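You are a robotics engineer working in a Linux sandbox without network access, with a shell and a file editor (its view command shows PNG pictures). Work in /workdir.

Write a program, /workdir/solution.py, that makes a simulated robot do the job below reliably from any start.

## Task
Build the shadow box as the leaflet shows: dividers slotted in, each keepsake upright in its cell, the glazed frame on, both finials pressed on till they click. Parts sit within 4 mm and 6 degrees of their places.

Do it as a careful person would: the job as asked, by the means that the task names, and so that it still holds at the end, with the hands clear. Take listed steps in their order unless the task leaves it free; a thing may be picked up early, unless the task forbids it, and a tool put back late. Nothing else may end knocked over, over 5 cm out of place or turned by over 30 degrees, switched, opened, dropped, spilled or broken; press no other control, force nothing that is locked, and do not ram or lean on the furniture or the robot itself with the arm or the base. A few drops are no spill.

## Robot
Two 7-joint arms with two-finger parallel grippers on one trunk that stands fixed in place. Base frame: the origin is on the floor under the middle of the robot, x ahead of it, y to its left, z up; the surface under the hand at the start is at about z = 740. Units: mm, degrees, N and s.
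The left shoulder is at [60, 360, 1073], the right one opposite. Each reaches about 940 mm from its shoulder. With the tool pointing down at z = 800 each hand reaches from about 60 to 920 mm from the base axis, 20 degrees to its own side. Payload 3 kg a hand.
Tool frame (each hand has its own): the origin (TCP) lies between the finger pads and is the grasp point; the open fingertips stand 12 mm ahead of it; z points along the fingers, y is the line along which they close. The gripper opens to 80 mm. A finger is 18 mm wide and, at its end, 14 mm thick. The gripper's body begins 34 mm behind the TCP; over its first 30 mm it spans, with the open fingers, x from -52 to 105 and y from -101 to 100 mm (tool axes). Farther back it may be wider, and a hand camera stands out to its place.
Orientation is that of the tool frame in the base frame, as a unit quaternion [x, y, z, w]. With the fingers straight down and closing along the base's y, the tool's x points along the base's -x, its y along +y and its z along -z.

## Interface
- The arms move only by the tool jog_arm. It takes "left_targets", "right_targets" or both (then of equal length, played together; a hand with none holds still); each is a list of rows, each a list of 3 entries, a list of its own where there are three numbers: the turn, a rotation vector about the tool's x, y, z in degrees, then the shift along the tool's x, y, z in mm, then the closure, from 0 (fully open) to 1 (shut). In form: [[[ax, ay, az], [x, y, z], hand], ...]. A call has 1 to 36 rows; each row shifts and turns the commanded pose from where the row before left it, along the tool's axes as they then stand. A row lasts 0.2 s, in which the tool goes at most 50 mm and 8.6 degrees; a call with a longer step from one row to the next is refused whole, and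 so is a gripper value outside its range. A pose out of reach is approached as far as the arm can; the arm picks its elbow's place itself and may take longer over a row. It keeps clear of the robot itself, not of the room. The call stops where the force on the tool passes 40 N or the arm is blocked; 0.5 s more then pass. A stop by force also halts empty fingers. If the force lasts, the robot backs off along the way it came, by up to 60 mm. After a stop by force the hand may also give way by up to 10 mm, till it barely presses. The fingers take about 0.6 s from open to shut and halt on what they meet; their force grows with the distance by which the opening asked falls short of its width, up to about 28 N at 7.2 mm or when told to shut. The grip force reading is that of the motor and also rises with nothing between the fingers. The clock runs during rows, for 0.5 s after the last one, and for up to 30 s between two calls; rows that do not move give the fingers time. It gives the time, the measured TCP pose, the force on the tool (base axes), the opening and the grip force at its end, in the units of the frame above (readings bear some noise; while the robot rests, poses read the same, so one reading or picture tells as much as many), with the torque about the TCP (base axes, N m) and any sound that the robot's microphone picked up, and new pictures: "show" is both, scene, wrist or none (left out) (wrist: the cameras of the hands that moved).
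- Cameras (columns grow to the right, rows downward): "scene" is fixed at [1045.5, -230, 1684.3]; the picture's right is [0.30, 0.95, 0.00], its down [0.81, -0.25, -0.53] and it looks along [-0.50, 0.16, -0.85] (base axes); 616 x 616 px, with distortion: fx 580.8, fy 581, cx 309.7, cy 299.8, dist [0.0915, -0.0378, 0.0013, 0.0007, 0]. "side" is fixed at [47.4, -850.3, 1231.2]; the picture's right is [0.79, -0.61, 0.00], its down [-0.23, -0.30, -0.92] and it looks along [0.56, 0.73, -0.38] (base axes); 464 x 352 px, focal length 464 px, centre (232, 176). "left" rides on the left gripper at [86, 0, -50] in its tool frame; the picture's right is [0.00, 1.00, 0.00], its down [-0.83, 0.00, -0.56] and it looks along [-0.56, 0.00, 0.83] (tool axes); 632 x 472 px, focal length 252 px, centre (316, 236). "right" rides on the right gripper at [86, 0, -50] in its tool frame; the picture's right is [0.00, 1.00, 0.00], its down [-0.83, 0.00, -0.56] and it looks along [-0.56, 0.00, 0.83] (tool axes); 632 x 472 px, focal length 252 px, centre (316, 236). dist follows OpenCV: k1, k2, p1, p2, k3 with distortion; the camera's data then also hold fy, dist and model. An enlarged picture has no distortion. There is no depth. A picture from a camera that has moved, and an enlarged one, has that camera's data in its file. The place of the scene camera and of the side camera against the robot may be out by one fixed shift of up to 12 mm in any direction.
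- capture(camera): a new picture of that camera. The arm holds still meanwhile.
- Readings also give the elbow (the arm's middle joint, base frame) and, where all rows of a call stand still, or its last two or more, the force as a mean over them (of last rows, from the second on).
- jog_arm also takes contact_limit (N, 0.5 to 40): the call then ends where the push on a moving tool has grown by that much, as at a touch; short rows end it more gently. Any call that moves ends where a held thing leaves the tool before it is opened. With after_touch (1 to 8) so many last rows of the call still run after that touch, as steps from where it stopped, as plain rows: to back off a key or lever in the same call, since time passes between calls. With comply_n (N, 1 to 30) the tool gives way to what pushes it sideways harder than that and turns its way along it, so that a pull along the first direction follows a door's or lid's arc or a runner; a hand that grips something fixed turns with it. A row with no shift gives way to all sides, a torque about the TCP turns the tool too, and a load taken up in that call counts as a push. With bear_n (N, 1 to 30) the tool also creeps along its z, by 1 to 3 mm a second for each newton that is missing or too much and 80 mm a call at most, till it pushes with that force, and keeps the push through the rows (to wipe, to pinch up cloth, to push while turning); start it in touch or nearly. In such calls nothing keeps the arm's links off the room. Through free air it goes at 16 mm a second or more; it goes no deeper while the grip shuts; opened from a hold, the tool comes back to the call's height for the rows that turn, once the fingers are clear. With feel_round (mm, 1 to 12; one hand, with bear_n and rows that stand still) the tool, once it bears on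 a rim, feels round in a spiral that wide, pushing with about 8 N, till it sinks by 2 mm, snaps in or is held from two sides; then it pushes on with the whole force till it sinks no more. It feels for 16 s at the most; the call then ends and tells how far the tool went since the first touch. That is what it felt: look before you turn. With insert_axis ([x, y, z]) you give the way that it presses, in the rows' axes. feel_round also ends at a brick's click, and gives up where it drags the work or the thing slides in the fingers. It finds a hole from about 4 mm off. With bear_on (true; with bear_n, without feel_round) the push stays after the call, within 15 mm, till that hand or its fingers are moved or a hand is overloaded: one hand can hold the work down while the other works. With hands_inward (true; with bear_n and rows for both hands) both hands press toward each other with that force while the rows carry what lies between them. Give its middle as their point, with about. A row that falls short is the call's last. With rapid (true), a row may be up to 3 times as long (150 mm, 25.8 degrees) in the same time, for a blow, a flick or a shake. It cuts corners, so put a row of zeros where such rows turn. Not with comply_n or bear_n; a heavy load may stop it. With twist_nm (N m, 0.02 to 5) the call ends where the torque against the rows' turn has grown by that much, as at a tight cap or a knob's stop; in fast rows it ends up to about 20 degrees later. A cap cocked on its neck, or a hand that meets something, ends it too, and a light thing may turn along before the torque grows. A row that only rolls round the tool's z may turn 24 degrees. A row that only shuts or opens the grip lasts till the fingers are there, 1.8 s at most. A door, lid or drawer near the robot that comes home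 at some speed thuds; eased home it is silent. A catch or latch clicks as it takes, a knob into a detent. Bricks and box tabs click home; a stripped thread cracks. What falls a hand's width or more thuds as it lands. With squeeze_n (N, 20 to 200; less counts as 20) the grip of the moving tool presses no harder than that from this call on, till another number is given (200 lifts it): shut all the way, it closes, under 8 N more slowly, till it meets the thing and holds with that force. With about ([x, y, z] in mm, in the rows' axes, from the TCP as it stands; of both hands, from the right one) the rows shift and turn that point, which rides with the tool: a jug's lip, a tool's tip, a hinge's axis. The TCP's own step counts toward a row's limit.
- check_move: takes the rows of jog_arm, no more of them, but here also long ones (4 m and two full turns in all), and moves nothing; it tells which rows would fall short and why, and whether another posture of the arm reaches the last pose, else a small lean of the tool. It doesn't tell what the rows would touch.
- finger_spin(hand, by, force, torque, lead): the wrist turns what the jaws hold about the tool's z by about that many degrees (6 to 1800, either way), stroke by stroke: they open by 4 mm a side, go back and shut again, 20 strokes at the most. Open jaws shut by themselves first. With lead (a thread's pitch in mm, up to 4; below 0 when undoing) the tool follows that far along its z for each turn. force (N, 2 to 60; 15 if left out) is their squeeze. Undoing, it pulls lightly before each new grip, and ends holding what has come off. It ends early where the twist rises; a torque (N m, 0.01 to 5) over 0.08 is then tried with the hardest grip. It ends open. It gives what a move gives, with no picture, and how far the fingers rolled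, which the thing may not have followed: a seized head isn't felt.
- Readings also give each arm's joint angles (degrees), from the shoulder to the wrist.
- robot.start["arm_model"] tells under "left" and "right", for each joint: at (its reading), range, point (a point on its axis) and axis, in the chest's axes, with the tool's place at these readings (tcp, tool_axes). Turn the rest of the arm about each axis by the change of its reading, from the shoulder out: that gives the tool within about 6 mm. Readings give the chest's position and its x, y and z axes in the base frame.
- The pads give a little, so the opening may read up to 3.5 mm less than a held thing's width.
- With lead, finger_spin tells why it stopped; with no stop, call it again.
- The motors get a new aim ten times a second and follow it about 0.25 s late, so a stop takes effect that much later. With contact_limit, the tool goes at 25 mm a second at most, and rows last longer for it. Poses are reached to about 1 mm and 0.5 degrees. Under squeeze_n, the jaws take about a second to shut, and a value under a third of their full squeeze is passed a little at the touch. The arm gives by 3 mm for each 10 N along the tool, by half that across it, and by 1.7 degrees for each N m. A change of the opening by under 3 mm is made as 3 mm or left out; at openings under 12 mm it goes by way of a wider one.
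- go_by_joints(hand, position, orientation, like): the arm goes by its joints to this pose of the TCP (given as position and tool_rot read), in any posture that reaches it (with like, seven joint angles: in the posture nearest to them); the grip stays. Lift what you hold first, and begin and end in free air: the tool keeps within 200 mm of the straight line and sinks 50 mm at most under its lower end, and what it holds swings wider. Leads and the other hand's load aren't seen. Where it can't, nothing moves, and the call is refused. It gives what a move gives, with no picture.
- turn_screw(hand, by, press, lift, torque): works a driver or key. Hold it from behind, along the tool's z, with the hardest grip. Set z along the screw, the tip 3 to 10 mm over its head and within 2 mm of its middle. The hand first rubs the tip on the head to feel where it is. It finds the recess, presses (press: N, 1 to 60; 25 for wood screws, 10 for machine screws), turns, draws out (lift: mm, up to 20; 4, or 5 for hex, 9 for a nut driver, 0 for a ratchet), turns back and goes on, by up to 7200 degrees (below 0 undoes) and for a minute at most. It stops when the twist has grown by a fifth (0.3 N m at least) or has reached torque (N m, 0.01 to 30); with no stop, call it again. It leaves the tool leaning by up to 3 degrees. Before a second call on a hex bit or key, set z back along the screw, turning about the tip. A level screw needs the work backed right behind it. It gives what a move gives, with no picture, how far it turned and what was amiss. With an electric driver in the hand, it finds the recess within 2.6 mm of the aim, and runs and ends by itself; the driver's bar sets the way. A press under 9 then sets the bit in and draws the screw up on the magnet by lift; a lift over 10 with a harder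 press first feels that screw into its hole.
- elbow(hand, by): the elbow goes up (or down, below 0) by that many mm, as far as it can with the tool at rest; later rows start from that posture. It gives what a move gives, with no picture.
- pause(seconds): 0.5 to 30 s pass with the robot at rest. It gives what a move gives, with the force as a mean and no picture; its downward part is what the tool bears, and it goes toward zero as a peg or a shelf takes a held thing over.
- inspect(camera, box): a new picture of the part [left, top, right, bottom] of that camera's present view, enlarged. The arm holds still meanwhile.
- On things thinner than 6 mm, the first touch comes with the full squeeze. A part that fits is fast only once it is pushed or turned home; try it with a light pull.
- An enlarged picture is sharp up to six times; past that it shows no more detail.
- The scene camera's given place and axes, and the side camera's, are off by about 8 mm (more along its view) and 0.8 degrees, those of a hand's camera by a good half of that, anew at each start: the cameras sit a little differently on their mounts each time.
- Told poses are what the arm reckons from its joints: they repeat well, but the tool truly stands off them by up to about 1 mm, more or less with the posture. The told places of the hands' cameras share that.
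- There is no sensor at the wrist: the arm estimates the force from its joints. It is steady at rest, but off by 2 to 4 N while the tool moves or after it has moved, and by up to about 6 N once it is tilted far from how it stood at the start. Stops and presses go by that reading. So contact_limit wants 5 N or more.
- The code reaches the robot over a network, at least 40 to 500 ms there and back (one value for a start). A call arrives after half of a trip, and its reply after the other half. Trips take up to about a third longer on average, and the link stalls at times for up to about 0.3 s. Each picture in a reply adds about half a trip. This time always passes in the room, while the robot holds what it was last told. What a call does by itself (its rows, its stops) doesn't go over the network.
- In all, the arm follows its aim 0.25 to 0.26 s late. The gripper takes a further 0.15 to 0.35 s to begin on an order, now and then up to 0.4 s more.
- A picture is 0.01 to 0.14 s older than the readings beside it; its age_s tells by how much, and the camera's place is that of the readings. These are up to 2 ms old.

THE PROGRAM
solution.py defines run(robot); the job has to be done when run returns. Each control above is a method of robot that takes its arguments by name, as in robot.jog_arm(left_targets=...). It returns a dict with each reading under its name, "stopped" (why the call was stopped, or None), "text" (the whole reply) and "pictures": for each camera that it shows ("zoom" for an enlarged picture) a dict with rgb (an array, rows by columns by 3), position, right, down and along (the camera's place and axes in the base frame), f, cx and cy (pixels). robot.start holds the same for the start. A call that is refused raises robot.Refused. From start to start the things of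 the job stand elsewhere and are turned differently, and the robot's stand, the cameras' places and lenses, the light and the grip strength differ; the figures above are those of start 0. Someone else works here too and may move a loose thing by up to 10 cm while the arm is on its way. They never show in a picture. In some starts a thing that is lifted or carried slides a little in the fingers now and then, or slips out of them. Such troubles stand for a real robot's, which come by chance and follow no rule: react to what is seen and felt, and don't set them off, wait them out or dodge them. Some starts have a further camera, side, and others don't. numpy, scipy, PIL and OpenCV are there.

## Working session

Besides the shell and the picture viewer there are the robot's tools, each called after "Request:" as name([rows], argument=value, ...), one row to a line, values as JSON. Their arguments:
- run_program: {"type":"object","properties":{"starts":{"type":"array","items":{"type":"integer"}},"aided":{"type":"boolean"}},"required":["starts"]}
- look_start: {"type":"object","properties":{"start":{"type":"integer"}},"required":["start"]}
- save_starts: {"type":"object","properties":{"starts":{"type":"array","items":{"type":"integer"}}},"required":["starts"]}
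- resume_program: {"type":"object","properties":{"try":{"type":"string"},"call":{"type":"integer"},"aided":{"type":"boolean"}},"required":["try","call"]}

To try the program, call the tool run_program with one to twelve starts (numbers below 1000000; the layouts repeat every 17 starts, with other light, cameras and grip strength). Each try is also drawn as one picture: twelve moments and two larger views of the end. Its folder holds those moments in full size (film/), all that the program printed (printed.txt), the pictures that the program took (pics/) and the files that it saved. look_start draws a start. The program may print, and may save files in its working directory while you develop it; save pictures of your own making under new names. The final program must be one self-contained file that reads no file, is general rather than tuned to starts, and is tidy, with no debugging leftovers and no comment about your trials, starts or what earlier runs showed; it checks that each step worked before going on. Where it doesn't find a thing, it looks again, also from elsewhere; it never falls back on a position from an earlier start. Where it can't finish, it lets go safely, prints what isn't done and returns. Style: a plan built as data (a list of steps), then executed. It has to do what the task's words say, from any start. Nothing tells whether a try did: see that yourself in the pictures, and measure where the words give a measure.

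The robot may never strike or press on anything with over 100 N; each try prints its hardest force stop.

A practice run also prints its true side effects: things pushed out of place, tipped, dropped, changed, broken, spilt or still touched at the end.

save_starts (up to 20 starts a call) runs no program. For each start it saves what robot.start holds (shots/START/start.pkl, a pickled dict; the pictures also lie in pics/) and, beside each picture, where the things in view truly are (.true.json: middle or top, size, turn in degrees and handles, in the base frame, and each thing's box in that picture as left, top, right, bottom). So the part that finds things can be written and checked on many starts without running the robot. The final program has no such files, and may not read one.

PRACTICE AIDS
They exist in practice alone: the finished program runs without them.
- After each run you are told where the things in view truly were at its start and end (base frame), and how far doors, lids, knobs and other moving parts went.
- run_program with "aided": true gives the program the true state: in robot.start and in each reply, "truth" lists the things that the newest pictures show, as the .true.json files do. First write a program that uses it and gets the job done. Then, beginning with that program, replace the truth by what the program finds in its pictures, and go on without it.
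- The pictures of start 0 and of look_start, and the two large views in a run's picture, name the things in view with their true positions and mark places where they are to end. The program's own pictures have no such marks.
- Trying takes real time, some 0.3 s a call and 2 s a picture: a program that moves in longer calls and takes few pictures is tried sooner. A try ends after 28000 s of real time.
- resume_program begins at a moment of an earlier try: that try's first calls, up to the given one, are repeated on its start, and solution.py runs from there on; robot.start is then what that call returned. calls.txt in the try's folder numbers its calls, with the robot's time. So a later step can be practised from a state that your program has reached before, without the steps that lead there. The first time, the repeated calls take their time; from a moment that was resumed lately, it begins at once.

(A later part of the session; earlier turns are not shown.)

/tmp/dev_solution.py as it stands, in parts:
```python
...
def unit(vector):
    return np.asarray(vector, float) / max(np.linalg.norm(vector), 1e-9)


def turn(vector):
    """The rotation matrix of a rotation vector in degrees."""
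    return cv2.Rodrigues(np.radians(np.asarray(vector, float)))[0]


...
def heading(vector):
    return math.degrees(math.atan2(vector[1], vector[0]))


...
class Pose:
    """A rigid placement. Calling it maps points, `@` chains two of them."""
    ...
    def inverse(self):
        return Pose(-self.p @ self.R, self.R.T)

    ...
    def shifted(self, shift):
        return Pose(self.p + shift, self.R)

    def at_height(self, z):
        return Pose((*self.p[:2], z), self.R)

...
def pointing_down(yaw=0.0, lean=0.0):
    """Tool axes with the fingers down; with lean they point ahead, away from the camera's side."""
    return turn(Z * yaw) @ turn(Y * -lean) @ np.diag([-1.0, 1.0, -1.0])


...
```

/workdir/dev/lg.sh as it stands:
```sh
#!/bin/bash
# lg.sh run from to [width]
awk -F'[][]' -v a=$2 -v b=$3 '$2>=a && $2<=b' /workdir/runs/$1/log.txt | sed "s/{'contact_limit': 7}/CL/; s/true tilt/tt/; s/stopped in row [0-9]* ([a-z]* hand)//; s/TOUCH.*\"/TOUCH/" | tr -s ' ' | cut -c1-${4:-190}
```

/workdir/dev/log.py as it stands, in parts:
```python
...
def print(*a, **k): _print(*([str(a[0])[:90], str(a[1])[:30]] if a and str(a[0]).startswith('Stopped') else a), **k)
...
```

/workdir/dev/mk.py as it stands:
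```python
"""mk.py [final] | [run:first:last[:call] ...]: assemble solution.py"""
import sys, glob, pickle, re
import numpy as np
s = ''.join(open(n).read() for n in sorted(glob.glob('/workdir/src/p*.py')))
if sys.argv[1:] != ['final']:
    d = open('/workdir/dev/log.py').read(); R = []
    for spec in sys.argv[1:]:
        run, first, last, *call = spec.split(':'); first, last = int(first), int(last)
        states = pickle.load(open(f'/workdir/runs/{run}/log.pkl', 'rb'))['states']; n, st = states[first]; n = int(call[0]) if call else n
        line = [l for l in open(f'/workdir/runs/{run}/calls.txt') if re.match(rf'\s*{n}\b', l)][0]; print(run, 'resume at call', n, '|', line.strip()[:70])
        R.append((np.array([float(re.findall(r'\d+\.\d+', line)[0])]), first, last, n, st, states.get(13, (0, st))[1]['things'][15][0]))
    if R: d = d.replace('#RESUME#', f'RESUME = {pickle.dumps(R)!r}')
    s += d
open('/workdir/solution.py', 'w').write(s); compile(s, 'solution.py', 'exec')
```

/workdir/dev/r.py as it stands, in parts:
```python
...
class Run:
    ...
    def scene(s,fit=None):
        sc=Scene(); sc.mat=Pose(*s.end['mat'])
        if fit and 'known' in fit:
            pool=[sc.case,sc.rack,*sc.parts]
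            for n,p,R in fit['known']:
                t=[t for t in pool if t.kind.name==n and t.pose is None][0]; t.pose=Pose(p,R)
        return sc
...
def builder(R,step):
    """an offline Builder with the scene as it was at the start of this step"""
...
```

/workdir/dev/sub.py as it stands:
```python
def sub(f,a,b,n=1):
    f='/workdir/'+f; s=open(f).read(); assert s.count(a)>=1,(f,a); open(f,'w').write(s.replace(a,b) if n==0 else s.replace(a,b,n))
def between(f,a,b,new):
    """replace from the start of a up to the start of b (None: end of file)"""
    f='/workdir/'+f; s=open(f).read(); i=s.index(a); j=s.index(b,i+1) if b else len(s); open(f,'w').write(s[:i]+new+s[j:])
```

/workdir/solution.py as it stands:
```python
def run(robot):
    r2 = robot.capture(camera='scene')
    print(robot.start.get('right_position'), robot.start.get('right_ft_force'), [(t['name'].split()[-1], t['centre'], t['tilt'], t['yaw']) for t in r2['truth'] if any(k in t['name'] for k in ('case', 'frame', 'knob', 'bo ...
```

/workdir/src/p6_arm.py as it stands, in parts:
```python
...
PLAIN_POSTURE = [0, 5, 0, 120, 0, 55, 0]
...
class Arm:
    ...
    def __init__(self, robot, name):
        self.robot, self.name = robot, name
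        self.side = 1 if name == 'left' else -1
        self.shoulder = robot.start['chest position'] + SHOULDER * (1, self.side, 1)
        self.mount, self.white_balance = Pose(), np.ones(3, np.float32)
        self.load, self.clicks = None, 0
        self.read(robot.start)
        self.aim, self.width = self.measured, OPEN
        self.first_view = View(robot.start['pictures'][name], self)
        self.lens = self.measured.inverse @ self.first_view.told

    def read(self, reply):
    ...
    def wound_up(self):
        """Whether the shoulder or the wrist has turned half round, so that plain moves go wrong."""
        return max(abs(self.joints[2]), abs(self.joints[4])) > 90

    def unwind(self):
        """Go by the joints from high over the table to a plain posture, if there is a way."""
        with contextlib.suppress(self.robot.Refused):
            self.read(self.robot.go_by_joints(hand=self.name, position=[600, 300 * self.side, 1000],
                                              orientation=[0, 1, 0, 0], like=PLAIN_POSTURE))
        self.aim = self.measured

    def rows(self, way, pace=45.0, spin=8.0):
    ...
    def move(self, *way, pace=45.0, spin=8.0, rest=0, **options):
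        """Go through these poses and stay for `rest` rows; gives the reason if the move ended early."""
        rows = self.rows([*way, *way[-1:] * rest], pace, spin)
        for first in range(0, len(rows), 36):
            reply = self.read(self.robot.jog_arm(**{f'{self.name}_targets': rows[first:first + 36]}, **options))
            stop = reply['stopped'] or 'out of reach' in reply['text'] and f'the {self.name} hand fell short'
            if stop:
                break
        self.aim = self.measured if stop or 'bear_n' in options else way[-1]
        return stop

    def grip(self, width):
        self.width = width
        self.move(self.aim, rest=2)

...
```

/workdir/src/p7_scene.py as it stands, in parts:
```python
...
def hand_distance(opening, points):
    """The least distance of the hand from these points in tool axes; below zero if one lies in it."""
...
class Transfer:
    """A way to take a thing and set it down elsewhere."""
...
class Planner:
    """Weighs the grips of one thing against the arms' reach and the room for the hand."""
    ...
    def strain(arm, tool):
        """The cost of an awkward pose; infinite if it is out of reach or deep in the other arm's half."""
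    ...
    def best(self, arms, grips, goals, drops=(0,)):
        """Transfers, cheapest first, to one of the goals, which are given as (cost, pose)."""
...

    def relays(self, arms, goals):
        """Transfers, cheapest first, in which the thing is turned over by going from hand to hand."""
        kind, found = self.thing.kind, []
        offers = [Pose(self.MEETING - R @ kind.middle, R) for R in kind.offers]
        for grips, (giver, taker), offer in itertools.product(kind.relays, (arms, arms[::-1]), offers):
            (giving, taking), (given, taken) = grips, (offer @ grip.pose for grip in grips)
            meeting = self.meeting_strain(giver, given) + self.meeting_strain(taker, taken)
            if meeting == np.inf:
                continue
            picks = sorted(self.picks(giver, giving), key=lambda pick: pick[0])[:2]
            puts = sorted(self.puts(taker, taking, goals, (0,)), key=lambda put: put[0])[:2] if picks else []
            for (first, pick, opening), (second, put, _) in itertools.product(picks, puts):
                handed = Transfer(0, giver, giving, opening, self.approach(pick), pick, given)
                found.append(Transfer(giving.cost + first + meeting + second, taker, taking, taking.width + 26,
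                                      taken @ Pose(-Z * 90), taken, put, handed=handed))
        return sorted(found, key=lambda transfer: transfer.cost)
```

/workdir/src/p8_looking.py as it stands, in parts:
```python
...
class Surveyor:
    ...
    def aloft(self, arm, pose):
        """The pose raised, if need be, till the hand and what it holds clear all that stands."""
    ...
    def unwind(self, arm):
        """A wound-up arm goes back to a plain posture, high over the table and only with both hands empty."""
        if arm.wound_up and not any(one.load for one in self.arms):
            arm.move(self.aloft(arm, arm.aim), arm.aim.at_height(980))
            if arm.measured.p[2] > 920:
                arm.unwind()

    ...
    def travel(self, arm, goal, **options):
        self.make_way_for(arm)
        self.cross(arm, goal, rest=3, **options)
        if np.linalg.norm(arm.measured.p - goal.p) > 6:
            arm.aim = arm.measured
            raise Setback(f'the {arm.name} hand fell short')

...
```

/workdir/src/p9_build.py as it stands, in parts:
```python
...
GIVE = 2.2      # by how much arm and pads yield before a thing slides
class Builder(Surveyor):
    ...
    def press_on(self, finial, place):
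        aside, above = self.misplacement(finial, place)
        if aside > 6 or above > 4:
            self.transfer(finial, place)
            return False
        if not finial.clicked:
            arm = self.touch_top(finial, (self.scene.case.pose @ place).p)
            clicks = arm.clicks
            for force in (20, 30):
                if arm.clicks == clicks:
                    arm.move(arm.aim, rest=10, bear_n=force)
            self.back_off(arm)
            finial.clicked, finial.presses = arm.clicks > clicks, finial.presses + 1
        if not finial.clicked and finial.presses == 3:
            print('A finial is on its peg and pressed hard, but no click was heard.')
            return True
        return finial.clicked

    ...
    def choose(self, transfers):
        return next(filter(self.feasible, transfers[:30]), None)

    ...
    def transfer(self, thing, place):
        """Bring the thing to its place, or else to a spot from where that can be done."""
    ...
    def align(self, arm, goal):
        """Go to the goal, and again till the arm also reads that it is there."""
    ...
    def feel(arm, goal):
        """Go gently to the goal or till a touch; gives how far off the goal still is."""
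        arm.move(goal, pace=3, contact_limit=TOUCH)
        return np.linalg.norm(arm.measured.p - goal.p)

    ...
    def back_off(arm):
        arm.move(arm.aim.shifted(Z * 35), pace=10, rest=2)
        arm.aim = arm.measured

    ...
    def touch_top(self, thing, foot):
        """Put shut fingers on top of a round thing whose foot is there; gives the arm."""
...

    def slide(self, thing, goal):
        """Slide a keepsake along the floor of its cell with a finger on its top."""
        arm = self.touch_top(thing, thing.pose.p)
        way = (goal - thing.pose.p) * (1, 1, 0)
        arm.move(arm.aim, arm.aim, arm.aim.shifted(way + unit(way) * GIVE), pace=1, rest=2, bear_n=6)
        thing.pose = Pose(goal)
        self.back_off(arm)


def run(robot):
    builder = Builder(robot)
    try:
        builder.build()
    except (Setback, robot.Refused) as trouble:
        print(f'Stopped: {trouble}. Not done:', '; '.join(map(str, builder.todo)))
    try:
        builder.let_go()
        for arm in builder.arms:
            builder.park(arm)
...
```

```bash
cd /workdir && cat > /tmp/j1.py <<'E'
import glob,re,numpy as np
np.set_printoptions(suppress=True,precision=1,linewidth=200)
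num=lambda s:np.array([float(x) for x in re.findall(r'-?\d+\.\d*',s)])
for f in sorted(glob.glob('runs/0[234]*/log.txt')):
    L=open(f).read().split('\n'); i=[k for k,l in enumerate(L) if 'STEP 13 lay' in l]
    if not i: continue
    i=i[0]; b=[num(l.split('shift_of')[1]) for l in L[max(0,i-12):i] if 'shift_of' in l and 'UNSEEN' not in l][-9:]
    j=[k for k,l in enumerate(L) if k>i and 'STEP' in l]; j=j[0] if j else len(L)
    a=[num(l.split('shift_of')[1]) for l in L[i:j] if 'shift_of' in l and 'UNSEEN' not in l][:9]
    if len(a)<9 or len(b)<9: continue
    d=np.array(a)-b; cl=[l for l in L[i:j] if 'contact_limit' in l]; mis=[l for l in L[i:j] if 'misplacement' in l]
    tr=[l for l in L[i:j] if 'transfer' in l][-1]; q=[l.split(' q ')[1][:4] for l in L[i:j] if 'edges case' in l][:1]
    print(f[5:17],'med',np.median(d,0),'max',np.abs(d-np.median(d,0)).max().round(1),'mis',mis[1].split('misplacement')[1],q,len(cl),'TOUCH' if 'TOUCH' in cl[-1] else '',cl[-1].split(' F ')[1].split(' w')[0],tr.split('transfer')[1].split()[0],tr.split('grip')[1].split(']')[0])
E
python /tmp/j1.py
```

```text
031_start150 med [0.] max 1.2 mis  [1.1 0. ] ['0.62'] 2  [1.2, 0.6, 0.4] right  [ 0.  91.  16.8
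032_start150 med [0.4] max 0.6 mis  [0.6 0. ] ['0.66'] 2  [0.9, -0.6, 0.5] right  [ 0.  91.  16.8
033_start150 med [0.8 0.1] max 0.6 mis  [1. 0.] ['0.71'] 2  [0.3, 0.5, -0.1] right  [ 0.  91.  16.8
034_start150 med [0.7 0.3] max 0.4 mis  [1. 0.] ['0.60'] 2  [-0.3, -0.7, 2.3] right  [ 0.  91.  16.8
035_start155 med [-0.6 -1.1] max 0.4 mis  [0.8 0. ] ['0.57'] 2  [1.3, 0.7, 0.3] right  [ 0.  91.  16.8
035_start158 med [-0.4 -1. ] max 1.2 mis  [0.9 0. ] ['0.61'] 2  [-1.8, -1.2, 2.3] right  [ 0.  91.  16.8
035_start159 med [ 0.5 -0.4] max 1.4 mis  [0.4 0. ] ['0.50'] 2  [0.9, -2.0, 0.8] right  [ 0.  91.  16.8
035_start160 med [-0.1  0.6] max 0.9 mis  [1.7 0. ] ['0.68'] 2  [0.7, 1.2, 3.6] right  [ 0.  91.  16.8
035_start161 med [1.  0.2] max 1.4 mis  [0.9 0. ] ['0.67'] 2  [4.1, 0.0, -0.6] right  [ 0.  91.  16.8
035_start166 med [-1.2  1.3] max 0.4 mis  [2.5 0. ] ['0.56'] 2  [-2.4, -0.2, 0.7] right  [ 0.  91.  16.8
035_start169 med [ 1.5 -1.2] max 7.1 mis  [0.7 0. ] ['0.49'] 2  [-0.2, -0.5, 0.6] right  [ 0.  91.  16.8
042_start172 med [ 0.1 -0.5] max 0.7 mis  [1.5 0. ] ['0.75'] 2  [-0.3, 1.9, -0.5] right  [103.    0.   16.8
043_start181 med [-1.3 -0.7] max 0.8 mis  [1.6 0. ] ['0.45'] 2 TOUCH [-1.3, -1.3, 0.9] right  [ 0.  91.  16.8
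043_start183 med [ 1.  -0.5] max 0.4 mis  [1. 0.] ['0.71'] 2  [0.5, 0.2, 2.6] right  [ 0.  91.  16.8
043_start184 med [ 0.5 -0.3] max 0.9 mis  [1.3 0. ] ['0.58'] 2  [-1.0, -1.1, 2.1] right  [ 0.  91.  16.8
043_start186 med [0.2 0.1] max 0.9 mis  [1.3 0. ] ['0.66'] 2  [-0.6, 0.2, 0.5] right  [ 0.  91.  16.8
043_start187 med [ 0.9 -0.9] max 0.6 mis  [0.7 0. ] ['0.65'] 2  [1.1, -0.1, 1.3] right  [ 0.  91.  16.8
043_start188 med [ 0.5 -1.1] max 0.6 mis  [0.5 0. ] ['0.50'] 2  [-0.5, 1.0, 3.7] right  [ 0.  91.  16.8
043_start189 med [1.5 1.2] max 0.7 mis  [1.7 0. ] ['0.56'] 2  [1.0, -1.7, 6.4] right  [103.    0.   16.8
043_start190 med [-0.9  0.4] max 0.8 mis  [0.9 0. ] ['0.68'] 2  [-0.8, 1.0, -0.4] right  [ 0.  91.  16.8
043_start191 med [-0.7 -0.5] max 0.6 mis  [1.3 0. ] ['0.60'] 2  [0.6, 0.6, 2.0] right  [ 0.  91.  16.8
043_start192 med [-0.5 -1.3] max 0.8 mis  [1.4 0. ] ['0.59'] 2 TOUCH [1.3, 1.0, 2.5] right  [ 0.  91.  16.8
049_start194 med [ 0.1 -0.8] max 1.1 mis  [1.3 0. ] ['0.52'] 2  [1.3, -0.2, 3.5] right  [ 0.  91.  16.8
049_start195 med [-0.6  0.7] max 0.5 mis  [1.7 0. ] ['0.63'] 2  [0.4, 0.9, 0.8] right  [ 0.  91.  16.8
049_start196 med [-0.8 -0.1] max 0.6 mis  [1.4 0. ] ['0.76'] 2  [-2.3, -1.0, 2.1] right  [ 0.  91.  16.8
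049_start197 med [-0.7 -1. ] max 3.1 mis  [1.1 0. ] ['0.65'] 2  [0.2, 0.2, 0.5] right  [ 0.  91.  16.8
049_start198 med [-0.3 -1. ] max 0.5 mis  [1.1 0. ] ['0.54'] 2  [0.7, -1.4, -1.0] right  [ 0.  91.  16.8
049_start199 med [2.  9.2] max 4.3 mis  [2.4 0. ] ['0.60'] 2  [0.6, -3.2, 1.3] right  [ 0.  91.  16.8
049_start200 med [ 1.  -0.7] max 0.8 mis  [1.1 0. ] ['0.65'] 2 TOUCH [-1.9, -0.2, 3.1] right  [ 0.  91.  16.8
049_start201 med [-0.2  0.5] max 1.1 mis  [2.2 0. ] ['0.64'] 2  [1.2, 0.5, 2.3] right  [ 0.  91.  16.8
049_start202 med [-1.  -0.4] max 0.6 mis  [1.3 0. ] ['0.80'] 2  [1.0, -0.2, 3.2] right  [ 0.  91.  16.8
049_start203 med [ 0.7 -0.7] max 7.3 mis  [0.9 0. ] ['0.61'] 2  [-0.5, -1.0, -0.9] right  [ 0.  91.  16.8
049_start204 med [-1.1 -0.7] max 0.4 mis  [1.5 0. ] ['0.65'] 2  [0.1, 0.6, 2.0] right  [ 0.  91.  16.8
```

```bash
cd /workdir && cat > /tmp/exp_frame.py <<'E'
import numpy as np, math
def run(robot):
    robot.capture(camera='right'); rng = np.random.default_rng(1)
    def jog(rows, **k): return robot.jog_arm(right_targets=[[list(map(float, a)), list(map(float, s)), 1.0] for a, s in rows], **k)
    def keep(r):
        T = {t['name'].split()[-1]: np.array(t['centre'][:2]) for t in r['truth']}
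        return {k: v - T['case'] for k, v in T.items() if k in ('knob', 'bottle', 'rose', 'nest', 'face', 'thimble', 'toadstool', 'cog', 'reel')}, T['case']
    O = (0, 0, 0); z0 = robot.start['right_position'][2]
    def down(dist, pace, **k):
        n = math.ceil(dist / pace); return jog([(O, (0, 0, dist / n))] * n, contact_limit=7, **k)
    def up(r):
        jog([(O, (0, 0, -(z0 - r['right_position'][2]) / 3))] * 3 + [(O, O)] * 3)
    out = {m: [] for m in 'ABC'}
    r = down(9, 0.3); r = down(r['right_position'][2] - 798, 3); up(r); off = np.zeros(2)
    for i in range(24):
        a = rng.uniform(0, 6.28); d = np.array([math.cos(a), math.sin(a)]) * rng.uniform(2, 3.2); yaw = rng.uniform(-0.6, 0.6)
        for m, sg in zip('AABBCC', (1, -1) * 3):
            r = jog([((0, 0, yaw * sg), (*(d * sg), 0))] + [(O, O)] * 3); k0, c0 = keep(r)
            if m == 'A': r = down(23, 3)
            if m == 'B':
                r = down(9, 1)
                if not r['stopped']: r = down(14, 3)
            if m == 'C':
                r = down(9, 0.3)
                if not r['stopped']: r = down(14, 3)
            k1, c1 = keep(r); j = np.median([np.linalg.norm(k1[k] - k0[k]) for k in k0 if k in k1])
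            out[m].append(f"{j:.0f}" + ('s' if r['right_position'][2] > 805 else '')); up(r)
    for m in out: print(m, ' '.join(out[m]))
E
cp /tmp/exp_frame.py solution.py
```

```text
(no output)
```

Request:
resume_program(try="049_start199", call=789, aided=true)

```text
start 199: the program ran to its end; ended at 2349 s after 530 calls; force stops 0; side effects: none; picture: runs/053_start199/film.png
truly, at the start (base frame, mm): shadow box case middle [500.0, 0.0, 774.0], turned -90.0 degrees; long teal divider middle [494.0, 270.0, 766.0], turned -90.0 degrees; short yellow divider middle [562.0, 270.0, 766.0], turned -90.0 degrees; long teal divider middle [528.0, 270.0, 766.0], turned -90.0 degrees; short yellow divider middle [596.0, 270.0, 766.0], turned -90.0 degrees; red cotton reel middle [287.0, 45.0, 760.0], turned -84.0 degrees; white watch face middle [310.0, 122.0, 753.0], turned -96.0 degrees; tiny green ink bottle middle [507.0, 431.0, 756.0], turned 13.0 degrees; orange toadstool middle [373.0, 396.0, 761.0], turned 35.0 degrees; pink cast rose middle [308.0, -95.0, 757.0], turned -170.0 degrees; blue thimble middle [318.0, 263.0, 759.0], turned 176.0 degrees; gold cog middle [357.0, 314.0, 754.0], turned -165.0 degrees; purple china knob middle [411.0, 183.0, 759.0], turned -5.0 degrees; small brown nest middle [569.0, 403.0, 760.0], turned 20.0 degrees; glazed gold frame middle [510.0, -275.0, 754.0], turned -90.0 degrees; black finial middle [355.0, 0.0, 756.0], turned 108.0 degrees
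truly, at the end (base frame, mm): shadow box case middle [500.0, 1.0, 774.0], turned -90.0 degrees; long teal divider middle [462.0, 0.0, 767.0], turned -90.0 degrees; short yellow divider middle [491.0, -33.0, 767.0], turned 0.0 degrees; long teal divider middle [520.0, 1.0, 767.0], turned -90.0 degrees; short yellow divider middle [492.0, 34.0, 767.0], turned 0.0 degrees; red cotton reel middle [548.0, 68.0, 766.0], turned -57.0 degrees; white watch face middle [548.0, 2.0, 759.0], turned -96.0 degrees; tiny green ink bottle middle [551.0, -65.0, 766.0], turned 106.0 degrees; orange toadstool middle [490.0, 68.0, 767.0], turned -1.0 degrees; pink cast rose middle [490.0, 2.0, 763.0], turned 158.0 degrees; blue thimble middle [492.0, -65.0, 765.0], turned -165.0 degrees; gold cog middle [432.0, 66.0, 760.0], turned -164.0 degrees; purple china knob middle [432.0, 1.0, 765.0], turned -41.0 degrees; small brown nest middle [434.0, -67.0, 766.0], turned 18.0 degrees; glazed gold frame middle [492.0, 0.0, 788.0], turned -90.0 degrees; black finial middle [355.0, 0.0, 756.0], turned 108.0 degrees
A 0s 0 1 0 0s 0 0s 0s 0s 0s 0s 0s 0s 0s 0s 0s 0s 0s 0s 0s 0s 0s 0s 0s 0s 0s 0s 0s 0s 0s 0s 0s 0s 0s 0s 0s 0s 1s 0s 0s 0s 0s 0s 0s 0s 0s 0s 0s
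B 0s 0 0 0 0 0 0s 0s 0s 0s 0s 0s 0s 0s 0s 0s 0s 0s 0s 0s 0s 0s 0s 0s 0s 0s 0s 0s 0s 0s 0s 0s 0s 0s 0s 0s 0s 0s 0s 0s 0s 0s 0s 0s 0s 0s 0s 0s
C 0 0 0 0 1 0s 0s 1s 0s 0s 0s 0s 0s 0s 0s 0s 0s 0s 0s 0s 0s 0s 0s 0s 0s 0s 0s 0s 0s 0s 0s 0s 0s 0s 0s 0s 0s 0s 0s 0s 0s 0s 0s 0s 0s 0s 0s 0s
```

```bash
cd /workdir && cat src/p0* src/p1* > solution.py && cat >> solution.py <<'E'
def run(robot):
    robot.capture(camera='right'); rng = np.random.default_rng(1); S = {'r': robot.start}
    def pose():
        r = S['r']; *ax, c = r['right_tool_rot']; return Pose(r['right_position'], turn(unit(ax) * 2 * math.degrees(math.atan2(np.linalg.norm(ax), c))))
    def jog(rows, **k):
        S['r'] = robot.jog_arm(right_targets=[[list(map(float, a)), list(map(float, s)), 1.0] for a, s in rows], **k); return S['r']
    def keep():
        T = {t['name'].split()[-1]: np.array(t['centre'][:2]) for t in S['r']['truth']}
        return {k: v - T['case'] for k, v in T.items() if k in ('knob', 'bottle', 'rose', 'nest', 'face', 'thimble', 'toadstool', 'cog', 'reel')}
    O = (0, 0, 0)
    def down(dist, pace, **k):
        n = math.ceil(dist / pace); return jog([(O, (0, 0, dist / n))] * n, contact_limit=7, **k)
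    def goto(g):
        for _ in range(3):
            e = pose().inverse @ g; jog([(np.degrees(cv2.Rodrigues(e.R)[0].ravel()) / 3, e.p / 3)] * 3 + [(O, O)] * 3)
            if np.linalg.norm(pose().p - g.p) < 0.4: break
    ref = pose() @ Pose((0, -91, 0)); out = {m: [] for m in 'ABC'}
    for i in range(30):
        a = rng.uniform(0, 6.28); d = np.array([math.cos(a), math.sin(a), 0]) * rng.uniform(0.8, 1.8); yaw = rng.uniform(-0.4, 0.4)
        if i == 0: d, yaw = d * 0, 0
        for m in 'ABC':
            goto(ref @ Pose(d, turn(Z * yaw)) @ Pose((0, 91, 0))); k0 = keep()
            if m == 'A': r = down(23, 3)
            else:
                r = down(9, {'B': 1, 'C': 0.3}[m])
                if not r['stopped']: r = down(14, 3)
            k1 = keep(); j = np.median([np.linalg.norm(k1[k] - k0[k]) for k in k0 if k in k1])
            out[m].append(f"{j:.0f}" + ('s' if r['right_position'][2] > 805 else ''))
            if r['right_position'][2] < 805:
                jog([(O, (0, 0, -4))] * 3 + [(O, O)] * 2); jog([(O, (0, 0, -4))] * 3)
                goto(ref @ Pose(-d * 0.7, turn(Z * -yaw)) @ Pose((0, 91, 0))) if 0 else None
    for m in out: print(m, ' '.join(out[m]))
    print([t['centre'] for t in S['r']['truth'] if 'case' in t['name']])
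E
```

```text
(no output)
```

Request:
resume_program(try="049_start199", call=789, aided=true)

```text
start 199: the program ran to its end; ended at 2115 s after 422 calls; force stops 0; side effects: shadow lid is still touched; picture: runs/054_start199/film.png
truly, at the start (base frame, mm): shadow box case middle [500.0, 0.0, 774.0], turned -90.0 degrees; long teal divider middle [494.0, 270.0, 766.0], turned -90.0 degrees; short yellow divider middle [562.0, 270.0, 766.0], turned -90.0 degrees; long teal divider middle [528.0, 270.0, 766.0], turned -90.0 degrees; short yellow divider middle [596.0, 270.0, 766.0], turned -90.0 degrees; red cotton reel middle [287.0, 45.0, 760.0], turned -84.0 degrees; white watch face middle [310.0, 122.0, 753.0], turned -96.0 degrees; tiny green ink bottle middle [507.0, 431.0, 756.0], turned 13.0 degrees; orange toadstool middle [373.0, 396.0, 761.0], turned 35.0 degrees; pink cast rose middle [308.0, -95.0, 757.0], turned -170.0 degrees; blue thimble middle [318.0, 263.0, 759.0], turned 176.0 degrees; gold cog middle [357.0, 314.0, 754.0], turned -165.0 degrees; purple china knob middle [411.0, 183.0, 759.0], turned -5.0 degrees; small brown nest middle [569.0, 403.0, 760.0], turned 20.0 degrees; glazed gold frame middle [510.0, -275.0, 754.0], turned -90.0 degrees; black finial middle [355.0, 0.0, 756.0], turned 108.0 degrees
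truly, at the end (base frame, mm): shadow box case middle [500.0, 2.0, 774.0], turned -90.0 degrees; long teal divider middle [462.0, 1.0, 767.0], turned -90.0 degrees; short yellow divider middle [490.0, -31.0, 767.0], turned 0.0 degrees; long teal divider middle [519.0, 1.0, 767.0], turned -90.0 degrees; short yellow divider middle [490.0, 35.0, 767.0], turned 0.0 degrees; red cotton reel middle [547.0, 65.0, 766.0], turned -57.0 degrees; white watch face middle [547.0, -1.0, 759.0], turned -95.0 degrees; tiny green ink bottle middle [550.0, -68.0, 766.0], turned 106.0 degrees; orange toadstool middle [489.0, 64.0, 767.0], turned 0.0 degrees; pink cast rose middle [489.0, -3.0, 763.0], turned 159.0 degrees; blue thimble middle [491.0, -69.0, 765.0], turned -164.0 degrees; gold cog middle [430.0, 61.0, 760.0], turned -163.0 degrees; purple china knob middle [433.0, -6.0, 765.0], turned -40.0 degrees; small brown nest middle [434.0, -72.0, 766.0], turned 20.0 degrees; glazed gold frame middle [491.0, 3.0, 788.0], turned -90.0 degrees; black finial middle [355.0, 0.0, 756.0], turned 108.0 degrees
A 0 0 0 0 0 0 0 0 0s 0 0s 0s 0s 0s 0s 0s 0s 0s 0s 0s 0s 0s 0s 0s 0s 0s 0s 0s 0s 0s
B 0 6 0 0 0 0 0 0 0 0s 0s 0s 0s 0s 0s 0s 0s 0s 0s 0s 0s 0s 0s 0s 0s 0s 0s 0s 0s 0s
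C 0 0 0 0 0 0 0 0 0 0s 0s 0s 0s 0s 0s 0s 0s 0s 1s 0s 0s 0s 0s 0s 0s 0s 0s 0s 0s 0s
[[500.0, 2.0, 774.0]]
```

```bash
cd /workdir && python - <<'E'
s=open('solution.py').read(); i=s.index("    ref = pose() @")
s=s[:i]+'''    ref0 = ref = pose() @ Pose((0, -91, 0)); out = {m: [] for m in 'AD'}
    def sway(amp, top, bottom, n):
        pts = [np.zeros(3), Z * top] + [turn(Z * 150 * c) @ X * amp + Z * u for c, u in enumerate(np.linspace(top, bottom, n))] + [Z * bottom]
        rows = []
        for a, b in zip(pts, pts[1:]):
            k = math.ceil(np.linalg.norm(b - a) / amp); rows += [(O, (b - a) / k)] * k
        for f in range(0, len(rows), 36):
            r = jog(rows[f:f + 36], contact_limit=12)
            if r['stopped']: break
        return r
    for i in range(90):
        for m in 'AD':
            a = rng.uniform(0, 6.28); d = np.array([math.cos(a), math.sin(a), 0]) * rng.uniform(0.8, 1.9); yaw = rng.uniform(-0.4, 0.4)
            back = ref.inverse @ ref0
            if np.linalg.norm(back.p) > 2 and back.p @ d < 0: d = -d
            if abs(back.yaw) > 1 and back.yaw * yaw < 0: yaw = -yaw
            g = ref @ Pose(d, turn(Z * yaw)); goto(g @ Pose((0, 91, 0))); k0 = keep()
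            if m == 'A': r = down(23, 3)
            else:
                r = sway(1.6, 0.5, 5.5, 31)
                if not r['stopped']: r = down(17.5, 3)
            k1 = keep(); j = np.median([np.linalg.norm(k1[k] - k0[k]) for k in k0 if k in k1]); seated = r['right_position'][2] < 805
            out[m].append((f"{j:.0f}" if j > 1.5 else '.') + ('' if seated else 's'))
            if seated:
                ref = g; jog([(O, (0, 0, -4))] * 6)
    for m in out: print(m, ''.join(out[m]))
    print([t['centre'] for t in S['r']['truth'] if 'case' in t['name']])
'''
open('solution.py','w').write(s); open('/tmp/exp_frame.py','w').write(s)
E
```

```text
(no output)
```

Request:
resume_program(try="049_start199", call=789, aided=true)

```text
start 199: the program ran to its end; ended at 3628 s after 833 calls; force stops 0; side effects: none; picture: runs/055_start199/film.png
truly, at the start (base frame, mm): shadow box case middle [500.0, 0.0, 774.0], turned -90.0 degrees; long teal divider middle [494.0, 270.0, 766.0], turned -90.0 degrees; short yellow divider middle [562.0, 270.0, 766.0], turned -90.0 degrees; long teal divider middle [528.0, 270.0, 766.0], turned -90.0 degrees; short yellow divider middle [596.0, 270.0, 766.0], turned -90.0 degrees; red cotton reel middle [287.0, 45.0, 760.0], turned -84.0 degrees; white watch face middle [310.0, 122.0, 753.0], turned -96.0 degrees; tiny green ink bottle middle [507.0, 431.0, 756.0], turned 13.0 degrees; orange toadstool middle [373.0, 396.0, 761.0], turned 35.0 degrees; pink cast rose middle [308.0, -95.0, 757.0], turned -170.0 degrees; blue thimble middle [318.0, 263.0, 759.0], turned 176.0 degrees; gold cog middle [357.0, 314.0, 754.0], turned -165.0 degrees; purple china knob middle [411.0, 183.0, 759.0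], turned -5.0 degrees; small brown nest middle [569.0, 403.0, 760.0], turned 20.0 degrees; glazed gold frame middle [510.0, -275.0, 754.0], turned -90.0 degrees; black finial middle [355.0, 0.0, 756.0], turned 108.0 degrees
truly, at the end (base frame, mm): shadow box case middle [501.0, 2.0, 774.0], turned -90.0 degrees; long teal divider middle [462.0, 2.0, 767.0], turned -90.0 degrees; short yellow divider middle [492.0, -30.0, 767.0], turned 0.0 degrees; long teal divider middle [521.0, 3.0, 767.0], turned -90.0 degrees; short yellow divider middle [492.0, 35.0, 767.0], turned 0.0 degrees; red cotton reel middle [550.0, 63.0, 766.0], turned -57.0 degrees; white watch face middle [549.0, -1.0, 759.0], turned -95.0 degrees; tiny green ink bottle middle [556.0, -57.0, 766.0], turned 106.0 degrees; orange toadstool middle [491.0, 64.0, 767.0], turned -3.0 degrees; pink cast rose middle [489.0, -2.0, 763.0], turned 156.0 degrees; blue thimble middle [493.0, -61.0, 765.0], turned -163.0 degrees; gold cog middle [431.0, 65.0, 760.0], turned -166.0 degrees; purple china knob middle [430.0, -1.0, 765.0], turned -43.0 degrees; small brown nest middle [431.0, -66.0, 766.0], turned 21.0 degrees; glazed gold frame middle [492.0, 3.0, 788.0], turned -90.0 degrees; black finial middle [355.0, 0.0, 756.0], turned 108.0 degrees
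A .s.......s.s..................s.s.s.s.s.s.s.s.s.s.s.s.s.s.s.s.s.s.s.s.s.s.s.s.s.s.s.s.s.s.s.s.s.s.s.s.s.s.s.s.s.s.s.s.s.s.s.s.s.s.s.s.s.s.s.s.s.s.s.s.s.s.s.s
D ....s..s..2s....3s............s.s.s.s.s.s.s.s.s.s.s.s.s.s.s.s.s.s.s.s.s.s.s.s.s.s.s.s.s.s.s.s.s.s.s.s.s.s.s.s.s.s.s.s.s.s.s.s.s.s.s.s.s.s.s.s.s.s.s.s.s.s.s.s.s
[[501.0, 2.0, 774.0]]
```

```bash
cd /workdir && dev/lg.sh 049_start199 940 1480 150 | grep -E 'STEP|SLIDE|bear_n|examined (watch|cotton|thim|rose|toad)|transfer|SETB' | sed "s/yaw 0.0 tilt 0.0//; s/{'bear_n': 6}//" | head -90
```

```text
[947] STEP 5 stand in the watch face at (0, 58)
[954] examined watch face [549.3 8. 753.1]  
[954] SLIDE watch face [-1. -6.7 0.9]
[962] jog right  [549.9, 0.9, 777.2] F [0.7, 1.2, 5.6] w 0.0 []
[975] examined watch face [549.5 -0.1 753.2]  
[975] STEP 6 stand in the cotton reel at (-66, 58)
[982] examined cotton reel [550.5 74.3 753.8]  
[982] SLIDE cotton reel [-2.7 -7.2 0.2]
[992] jog left  [548.0, 65.0, 791.0] F [0.2, 3.5, 6.8] w 0.0 []
[1005] examined cotton reel [550. 72.8 753.7]  
[1005] SLIDE cotton reel [-2.6 -6. 0.3]
[1010] jog left  [547.1, 64.5, 791.1] F [0.1, 4.1, 5.2] w 0.0 []
[1023] examined cotton reel [549.2 71.7 753.9]  
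[1023] SLIDE cotton reel [-1.9 -4.6 0.1]
[1027] jog left  [546.7, 65.5, 791.0] F [1.3, 3.9, 5.9] w 0.0 []
[1040] examined cotton reel [549. 71.1 754. ]  
[1040] SLIDE cotton reel [-1.7 -4.1 0. ]
[1048] jog left  [547.2, 65.3, 790.7] F [0.7, 4.5, 5.9] w 0.0 []
[1061] examined cotton reel [549. 70.6 753.7]  
[1061] SLIDE cotton reel [-1.8 -3.7 0.3]
[1066] jog left  [547.1, 65.7, 790.8] F [-0.2, 3.3, 6.7] w 0.0 []
[1079] examined cotton reel [548.8 69.8 753.8]  
[1079] SLIDE cotton reel [-1.3 -3.5 0.2]
[1083] jog left  [547.5, 64.2, 790.9] F [-2.0, 4.1, 6.7] w 0.0 []
[1096] examined cotton reel [548.8 69.5 754. ]  
[1096] SLIDE cotton reel [-1.5 -2.9 0. ]
[1104] jog left  [547.1, 65.6, 790.9] F [-0.3, 3.7, 5.7] w 0.0 []
[1117] examined cotton reel [549. 68.6 753.7]  
[1117] SLIDE cotton reel [-1.9 -2. 0.3]
[1122] jog left  [546.7, 65.6, 790.9] F [0.5, 3.8, 6.2] w 0.0 []
[1135] examined cotton reel [548.9 68.4 753.5]  
[1135] STEP 7 stand in the thimble at (66, 0)
[1142] examined thimble [490.5 -57.3 753.8]  
[1142] SLIDE thimble [-0.4 -8.4 0.2]
[1151] jog right  [491.0, -66.6, 791.8] F [-0.2, 0.0, 8.2] w 0.0 []
[1164] examined thimble [491.1 -56.7 754. ]  
[1171] transfer right cost 25.7 open 22.8 drop 0 grip [-1.3 0. 22.6] pick [490.4 -57.7 776.6] [ 6.5 -4.7 0. 54. ] put [488.9 -65. 776.6] [ -2.5 -7.6 0
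[1202] examined thimble [489.2 -64.7 754.4]  
[1202] STEP 8 stand in the rose at (0, 0)
[1212] examined rose [491.8 10.1 755. ] yaw -169.2 tilt 9.4 
[1212] SLIDE rose [-2. -9.6 -1. ]
[1220] jog right  [490.0, 0.8, 783.7] F [1.4, 1.6, 6.3] w 0.0 []
[1233] examined rose [488.5 0.1 754.7]  
[1233] STEP 9 stand in the toadstool at (-66, 0)
[1240] examined toadstool [492.5 76.1 754.9]  
[1240] SLIDE toadstool [-2.3 -9.7 -0.9]
[1250] jog left  [491.9, 64.9, 796.8] F [0.1, 6.3, 7.9] w 0.0 []
[1263] examined toadstool [492.3 75.5 754.3]  
[1263] SLIDE toadstool [-2.8 -9.7 -0.3]
[1268] jog left  [489.5, 64.7, 796.9] F [-0.2, 4.0, 5.0] w 0.0 []
[1281] examined toadstool [492.1 75.3 754. ]  
[1281] SLIDE toadstool [-2.4 -9.8 0. ]
[1286] jog left  [490.4, 64.7, 796.5] F [-0.4, 5.3, 6.4] w 0.0 []
[1299] examined toadstool [492.3 74.9 754.1]  
[1299] SLIDE toadstool [-2.9 -9.4 -0.1]
[1306] jog left  [488.9, 62.8, 797.2] F [1.5, 3.6, 5.1] w 0.0 []
[1319] examined toadstool [492.3 74.8 754.4]  
[1319] SLIDE toadstool [-2.7 -9.5 -0.4]
[1323] jog left  [489.9, 64.0, 796.7] F [0.0, 3.6, 4.5] w 0.0 []
[1336] examined toadstool [492.3 74.8 754.5]  
[1336] SLIDE toadstool [-2.8 -9.7 -0.5]
[1344] jog left  [488.7, 63.9, 797.0] F [0.4, 4.0, 7.3] w 0.0 []
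[1357] examined toadstool [492.4 74.6 754.4]  
[1357] SLIDE toadstool [-2.7 -9.6 -0.4]
[1365] jog left  [490.6, 64.3, 796.8] F [-0.1, 5.2, 7.0] w 0.0 []
[1378] examined toadstool [492.2 74.5 754.3]  
[1378] SLIDE toadstool [-2.3 -9.8 -0.3]
[1386] jog left  [491.3, 63.5, 796.8] F [-0.9, 5.2, 5.9] w 0.0 []
[1399] examined toadstool [492.3 74.4 754.1]  
[1399] SLIDE toadstool [-2.6 -9.7 -0.1]
[1407] jog left  [491.0, 63.3, 796.8] F [-0.8, 4.6, 5.2] w 0.0 []
[1420] examined toadstool [492.3 74.3 754.6]  
[1420] SLIDE toadstool [-2.4 -9.7 -0.6]
[1428] jog left  [490.7, 62.8, 797.1] F [0.8, 3.3, 6.0] w 0.0 []
[1441] examined toadstool [492.2 74.3 754.5]  
[1441] SLIDE toadstool [ -2.3 -10. -0.5]
[1446] jog left  [490.1, 62.4, 796.3] F [0.2, 4.1, 5.3] w 0.0 []
[1459] examined toadstool [492.4 74. 754.2]  
[1459] SLIDE toadstool [-2.6 -9.8 -0.2]
[1467] jog left  [490.9, 63.2, 796.5] F [0.4, 5.0, 6.6] w 0.0 []
[1468] SETBACK it did not come to rest in its place
```

```bash
cd /workdir && python - <<'E'
import sys; sys.path.insert(0,'dev')
from sub import *
f='src/p6_arm.py'
sub(f,"        self.load, self.clicks = None, 0\n","        self.load, self.clicks, self.stuck = None, 0, False\n")
sub(f,'''        """Whether the shoulder or the wrist has turned half round, so that plain moves go wrong."""
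        return max(abs(self.joints[2]), abs(self.joints[4])) > 90
''','''        """Whether a move has fallen short, or the shoulder or the wrist has turned half round."""
        return self.stuck or max(abs(self.joints[2]), abs(self.joints[4])) > 90
''')
sub(f,'''like=PLAIN_POSTURE))
        self.aim = self.measured
''','''like=PLAIN_POSTURE))
        self.aim, self.stuck = self.measured, False
''')
sub(f,'''            stop = reply['stopped'] or 'out of reach' in reply['text'] and f'the {self.name} hand fell short'
            if stop:
''','''            stop = reply['stopped']
            if 'out of reach' in reply['text']:
                stop, self.stuck = f'the {self.name} hand fell short', True
            if stop:
''')
f='src/p8_looking.py'
sub(f,'''            arm.move(self.aloft(arm, arm.aim), arm.aim.at_height(980))
            if arm.measured.p[2] > 920:
''','''            if arm.move(self.aloft(arm, arm.aim), arm.aim.at_height(980)):
                arm.move(self.aloft(arm, arm.aim), Pose((560, 200 * arm.side, 980), arm.aim.R))
            if arm.measured.p[2] > 920:
''')
f='src/p7_scene.py'
sub(f,'''    def relays(self, arms, goals):''','''    def shoves(self, arms, way):
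        """Transfers, cheapest first, in which shut fingers lean over the thing and push it along from behind."""
        points, ahead, found = self.thing.pose(self.thing.kind.points), unit(way), []
        for depth, lean in itertools.product((6, 4.5, 3, 2), (-20, -30, -40, -50, 20, 30)):
            R = pointing_down(heading(way) + 180 * (lean > 0), lean)
            low_edge = R @ (math.copysign(9, lean), 0, FINGERTIP)
            touching = Pose(self.thing.pose.p + Z * (self.thing.kind.height - depth) - low_edge, R)
            while hand_distance(0, touching.inverse(points)) < 0.3:
                touching = touching.shifted(-ahead * 0.3)
            start, end = touching.shifted(-ahead), touching.shifted(way)
            room = min(self.scene.room(tool, 0, self.obstacles) for tool in (start, end))
            for arm in arms if room > 0.3 else ():
                cost = self.strain(arm, start) + 20 / depth + 4 / min(room, 2)
                found.append(Transfer(cost, arm, None, 0, start.shifted(Z * 15), start, end))
        return sorted((transfer for transfer in found if transfer.cost < np.inf), key=lambda transfer: transfer.cost)

    def relays(self, arms, goals):''')
f='src/p9_build.py'
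between(f,'    def slide(self, thing, goal):','def run(robot)','''    def slide(self, thing, goal):
        """Push a keepsake along the floor of its cell; one too low for that is dragged by a finger on its top."""
        way = (goal - thing.pose.p) * (1, 1, 0)
        if shove := self.choose(Planner(self.scene, thing).shoves(self.arms, way)):
            arm = shove.arm
            arm.width = 0
            self.travel(arm, shove.approach)
            self.align(arm, arm.aim)
            self.feel(arm, shove.pick)
            arm.move(shove.put, pace=1, rest=2, contact_limit=12)
        else:
            arm = self.touch_top(thing, thing.pose.p)
            arm.move(arm.aim, arm.aim, arm.aim.shifted(way + unit(way) * GIVE), pace=1, rest=2, bear_n=6)
        thing.pose = Pose(goal)
        self.back_off(arm)


''')
sub(f,"for force in (20, 30):","for force in (20, 26, 30):")
E
cat > /tmp/s11.py <<'E'
exec(open('dev/r.py').read())
R=Run('049_start199')
for step in (6,7,8,9,11):
    S,_=builder(R,13); sc=S.scene; th=sc.parts[step]; g=th.pose; out=[]
    for d in ((0,4),(0,7),(2.5,10),(0,-13),(4,0),(7,0),(-10,0),(6,6),(-8,8)):
        th.pose=g.shifted((*d,0)); th.views=_.views; P=Planner(sc,th); t0=time.time()
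        L=P.shoves(S.arms,-np.array((*d,0.)))
        G=P.best(S.arms,th.kind.grips,[(0,g@s) for s in th.kind.turns],range(0,28,2))
        out.append(('G ' if G else '')+(f'{L[0].arm.name[0]}{L[0].pick.inverse.tilt-180:.0f}/{L[0].cost:.0f}' if L else '-'))
    print(th.kind.name,out)
E
python /tmp/s11.py
```

```text
cotton reel ['l-40/17', 'l-40/17', 'l-40/17', 'r-40/18', 'G -', 'G -', 'G -', 'l-40/18', 'l-40/16']
thimble ['G r-20/10', 'G r-30/17', 'G -', 'G -', 'G l-30/17', 'G l-40/23', 'G -', 'G -', 'G -']
rose ['-', '-', '-', 'G -', '-', '-', '-', '-', '-']
toadstool ['l-40/12', 'l-40/14', 'l-40/18', 'l-30/20', 'r-30/13', 'r-30/16', 'l-40/16', 'l-40/20', '-']
china knob ['l-40/13', 'l-40/14', '-', '-', 'r-30/21', 'r-40/27', '-', '-', '-']
```

```bash
cd /workdir && python - <<'E'
import sys; sys.path.insert(0,'dev')
from sub import *
f='src/p9_build.py'
sub(f,'''        way = (goal - thing.pose.p) * (1, 1, 0)
        if shove := self.choose(Planner(self.scene, thing).shoves(self.arms, way)):
''','''        way, planner = (goal - thing.pose.p) * (1, 1, 0), Planner(self.scene, thing)
        along_wall = max((axis * (axis @ way) for axis in self.scene.case.pose.R.T), key=np.linalg.norm)
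        if shove := self.choose(planner.shoves(self.arms, way) + planner.shoves(self.arms, along_wall)):
''')
sub('src/p7_scene.py','(6, 4.5, 3, 2), (-20','(6, 4.5, 3, 2, 1.3), (-20')
E
python /tmp/s11.py; python dev/mk.py 049_start199:13:13:790 && cat >> solution.py <<'E'

def HOOK(s):
    a = s.arms[1]; a.width = 20; a.grip(20); s.back_off(a)
    fr = s.scene.frame; fr.home = fr.pose; fr.pose = s.scene.case.pose @ PLAN[13].place
E
```

```text
cotton reel ['l-40/17', 'l-40/17', 'l-40/17', 'r-40/18', 'G r-30/21', 'G r-30/21', 'G l-30/20', 'l-40/18', 'l-40/16']
thimble ['G r-20/10', 'G r-30/17', 'G -', 'G r-40/26', 'G l-30/17', 'G l-40/23', 'G r-40/22', 'G -', 'G -']
rose ['l-40/30', '-', '-', 'G -', '-', '-', '-', '-', '-']
toadstool ['l-40/12', 'l-40/14', 'l-40/18', 'l-30/20', 'r-30/13', 'r-30/16', 'l-40/16', 'l-40/20', 'l-40/27']
china knob ['l-40/13', 'l-40/14', 'l-40/24', 'r-40/24', 'r-30/21', 'r-40/27', '-', '-', '-']
049_start199 resume at call 790 | 790 1245.9 s jog_arm
```

Request:
resume_program(try="049_start199", call=790, aided=true)

```text
start 199: the program ran to its end; ended at 1807 s after 398 calls; force stops 0; side effects: none; picture: runs/056_start199/film.png
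truly, at the start (base frame, mm): shadow box case middle [500.0, 0.0, 774.0], turned -90.0 degrees; long teal divider middle [494.0, 270.0, 766.0], turned -90.0 degrees; short yellow divider middle [562.0, 270.0, 766.0], turned -90.0 degrees; long teal divider middle [528.0, 270.0, 766.0], turned -90.0 degrees; short yellow divider middle [596.0, 270.0, 766.0], turned -90.0 degrees; red cotton reel middle [287.0, 45.0, 760.0], turned -84.0 degrees; white watch face middle [310.0, 122.0, 753.0], turned -96.0 degrees; tiny green ink bottle middle [507.0, 431.0, 756.0], turned 13.0 degrees; orange toadstool middle [373.0, 396.0, 761.0], turned 35.0 degrees; pink cast rose middle [308.0, -95.0, 757.0], turned -170.0 degrees; blue thimble middle [318.0, 263.0, 759.0], turned 176.0 degrees; gold cog middle [357.0, 314.0, 754.0], turned -165.0 degrees; purple china knob middle [411.0, 183.0, 759.0], turned -5.0 degrees; small brown nest middle [569.0, 403.0, 760.0], turned 20.0 degrees; glazed gold frame middle [510.0, -275.0, 754.0], turned -90.0 degrees; black finial middle [355.0, 0.0, 756.0], turned 108.0 degrees
truly, at the end (base frame, mm): shadow box case middle [499.0, 0.0, 774.0], turned -90.0 degrees; long teal divider middle [461.0, 0.0, 767.0], turned -90.0 degrees; short yellow divider middle [490.0, -33.0, 767.0], turned 0.0 degrees; long teal divider middle [519.0, -1.0, 767.0], turned -90.0 degrees; short yellow divider middle [491.0, 33.0, 767.0], turned 0.0 degrees; red cotton reel middle [550.0, 73.0, 766.0], turned -59.0 degrees; white watch face middle [548.0, 3.0, 759.0], turned -98.0 degrees; tiny green ink bottle middle [548.0, -67.0, 766.0], turned 104.0 degrees; orange toadstool middle [492.0, 76.0, 767.0], turned -3.0 degrees; pink cast rose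 middle [490.0, 9.0, 763.0], turned 157.0 degrees; blue thimble middle [490.0, -58.0, 765.0], turned -168.0 degrees; gold cog middle [435.0, 78.0, 760.0], turned -167.0 degrees; purple china knob middle [434.0, 13.0, 765.0], turned -43.0 degrees; small brown nest middle [432.0, -57.0, 766.0], turned 16.0 degrees; glazed gold frame middle [509.0, -272.0, 754.0], turned -90.0 degrees; black finial middle [355.0, 0.0, 756.0], turned 108.0 degrees
Stopped: it did not come to rest in its place. Not done: stand in the watch face at (0,
567s cpu 45s n 1185 FINAL watch [ 0.5  3.  -0.5]t0 cotton[ 2.5  7.  -0.5]t0 thimbl[0.5 8.  0. ]t0 rose[0.5 9.  0.2]t0 toadst[ 2.5 10.   0. ]t0 nest[0.5 9.  0. ]t0 china [ 2.5 13.  -0.5]t0 cog[ 3.5 12.   0. ]t0; 872:redo glazed; 959:slide; 985:slide; 1006:slide; 1024:slide; 1043:slide; 1064:slide; 1083:slide; 1100:slide; 1118:slide; 1139:slide; 1156
```

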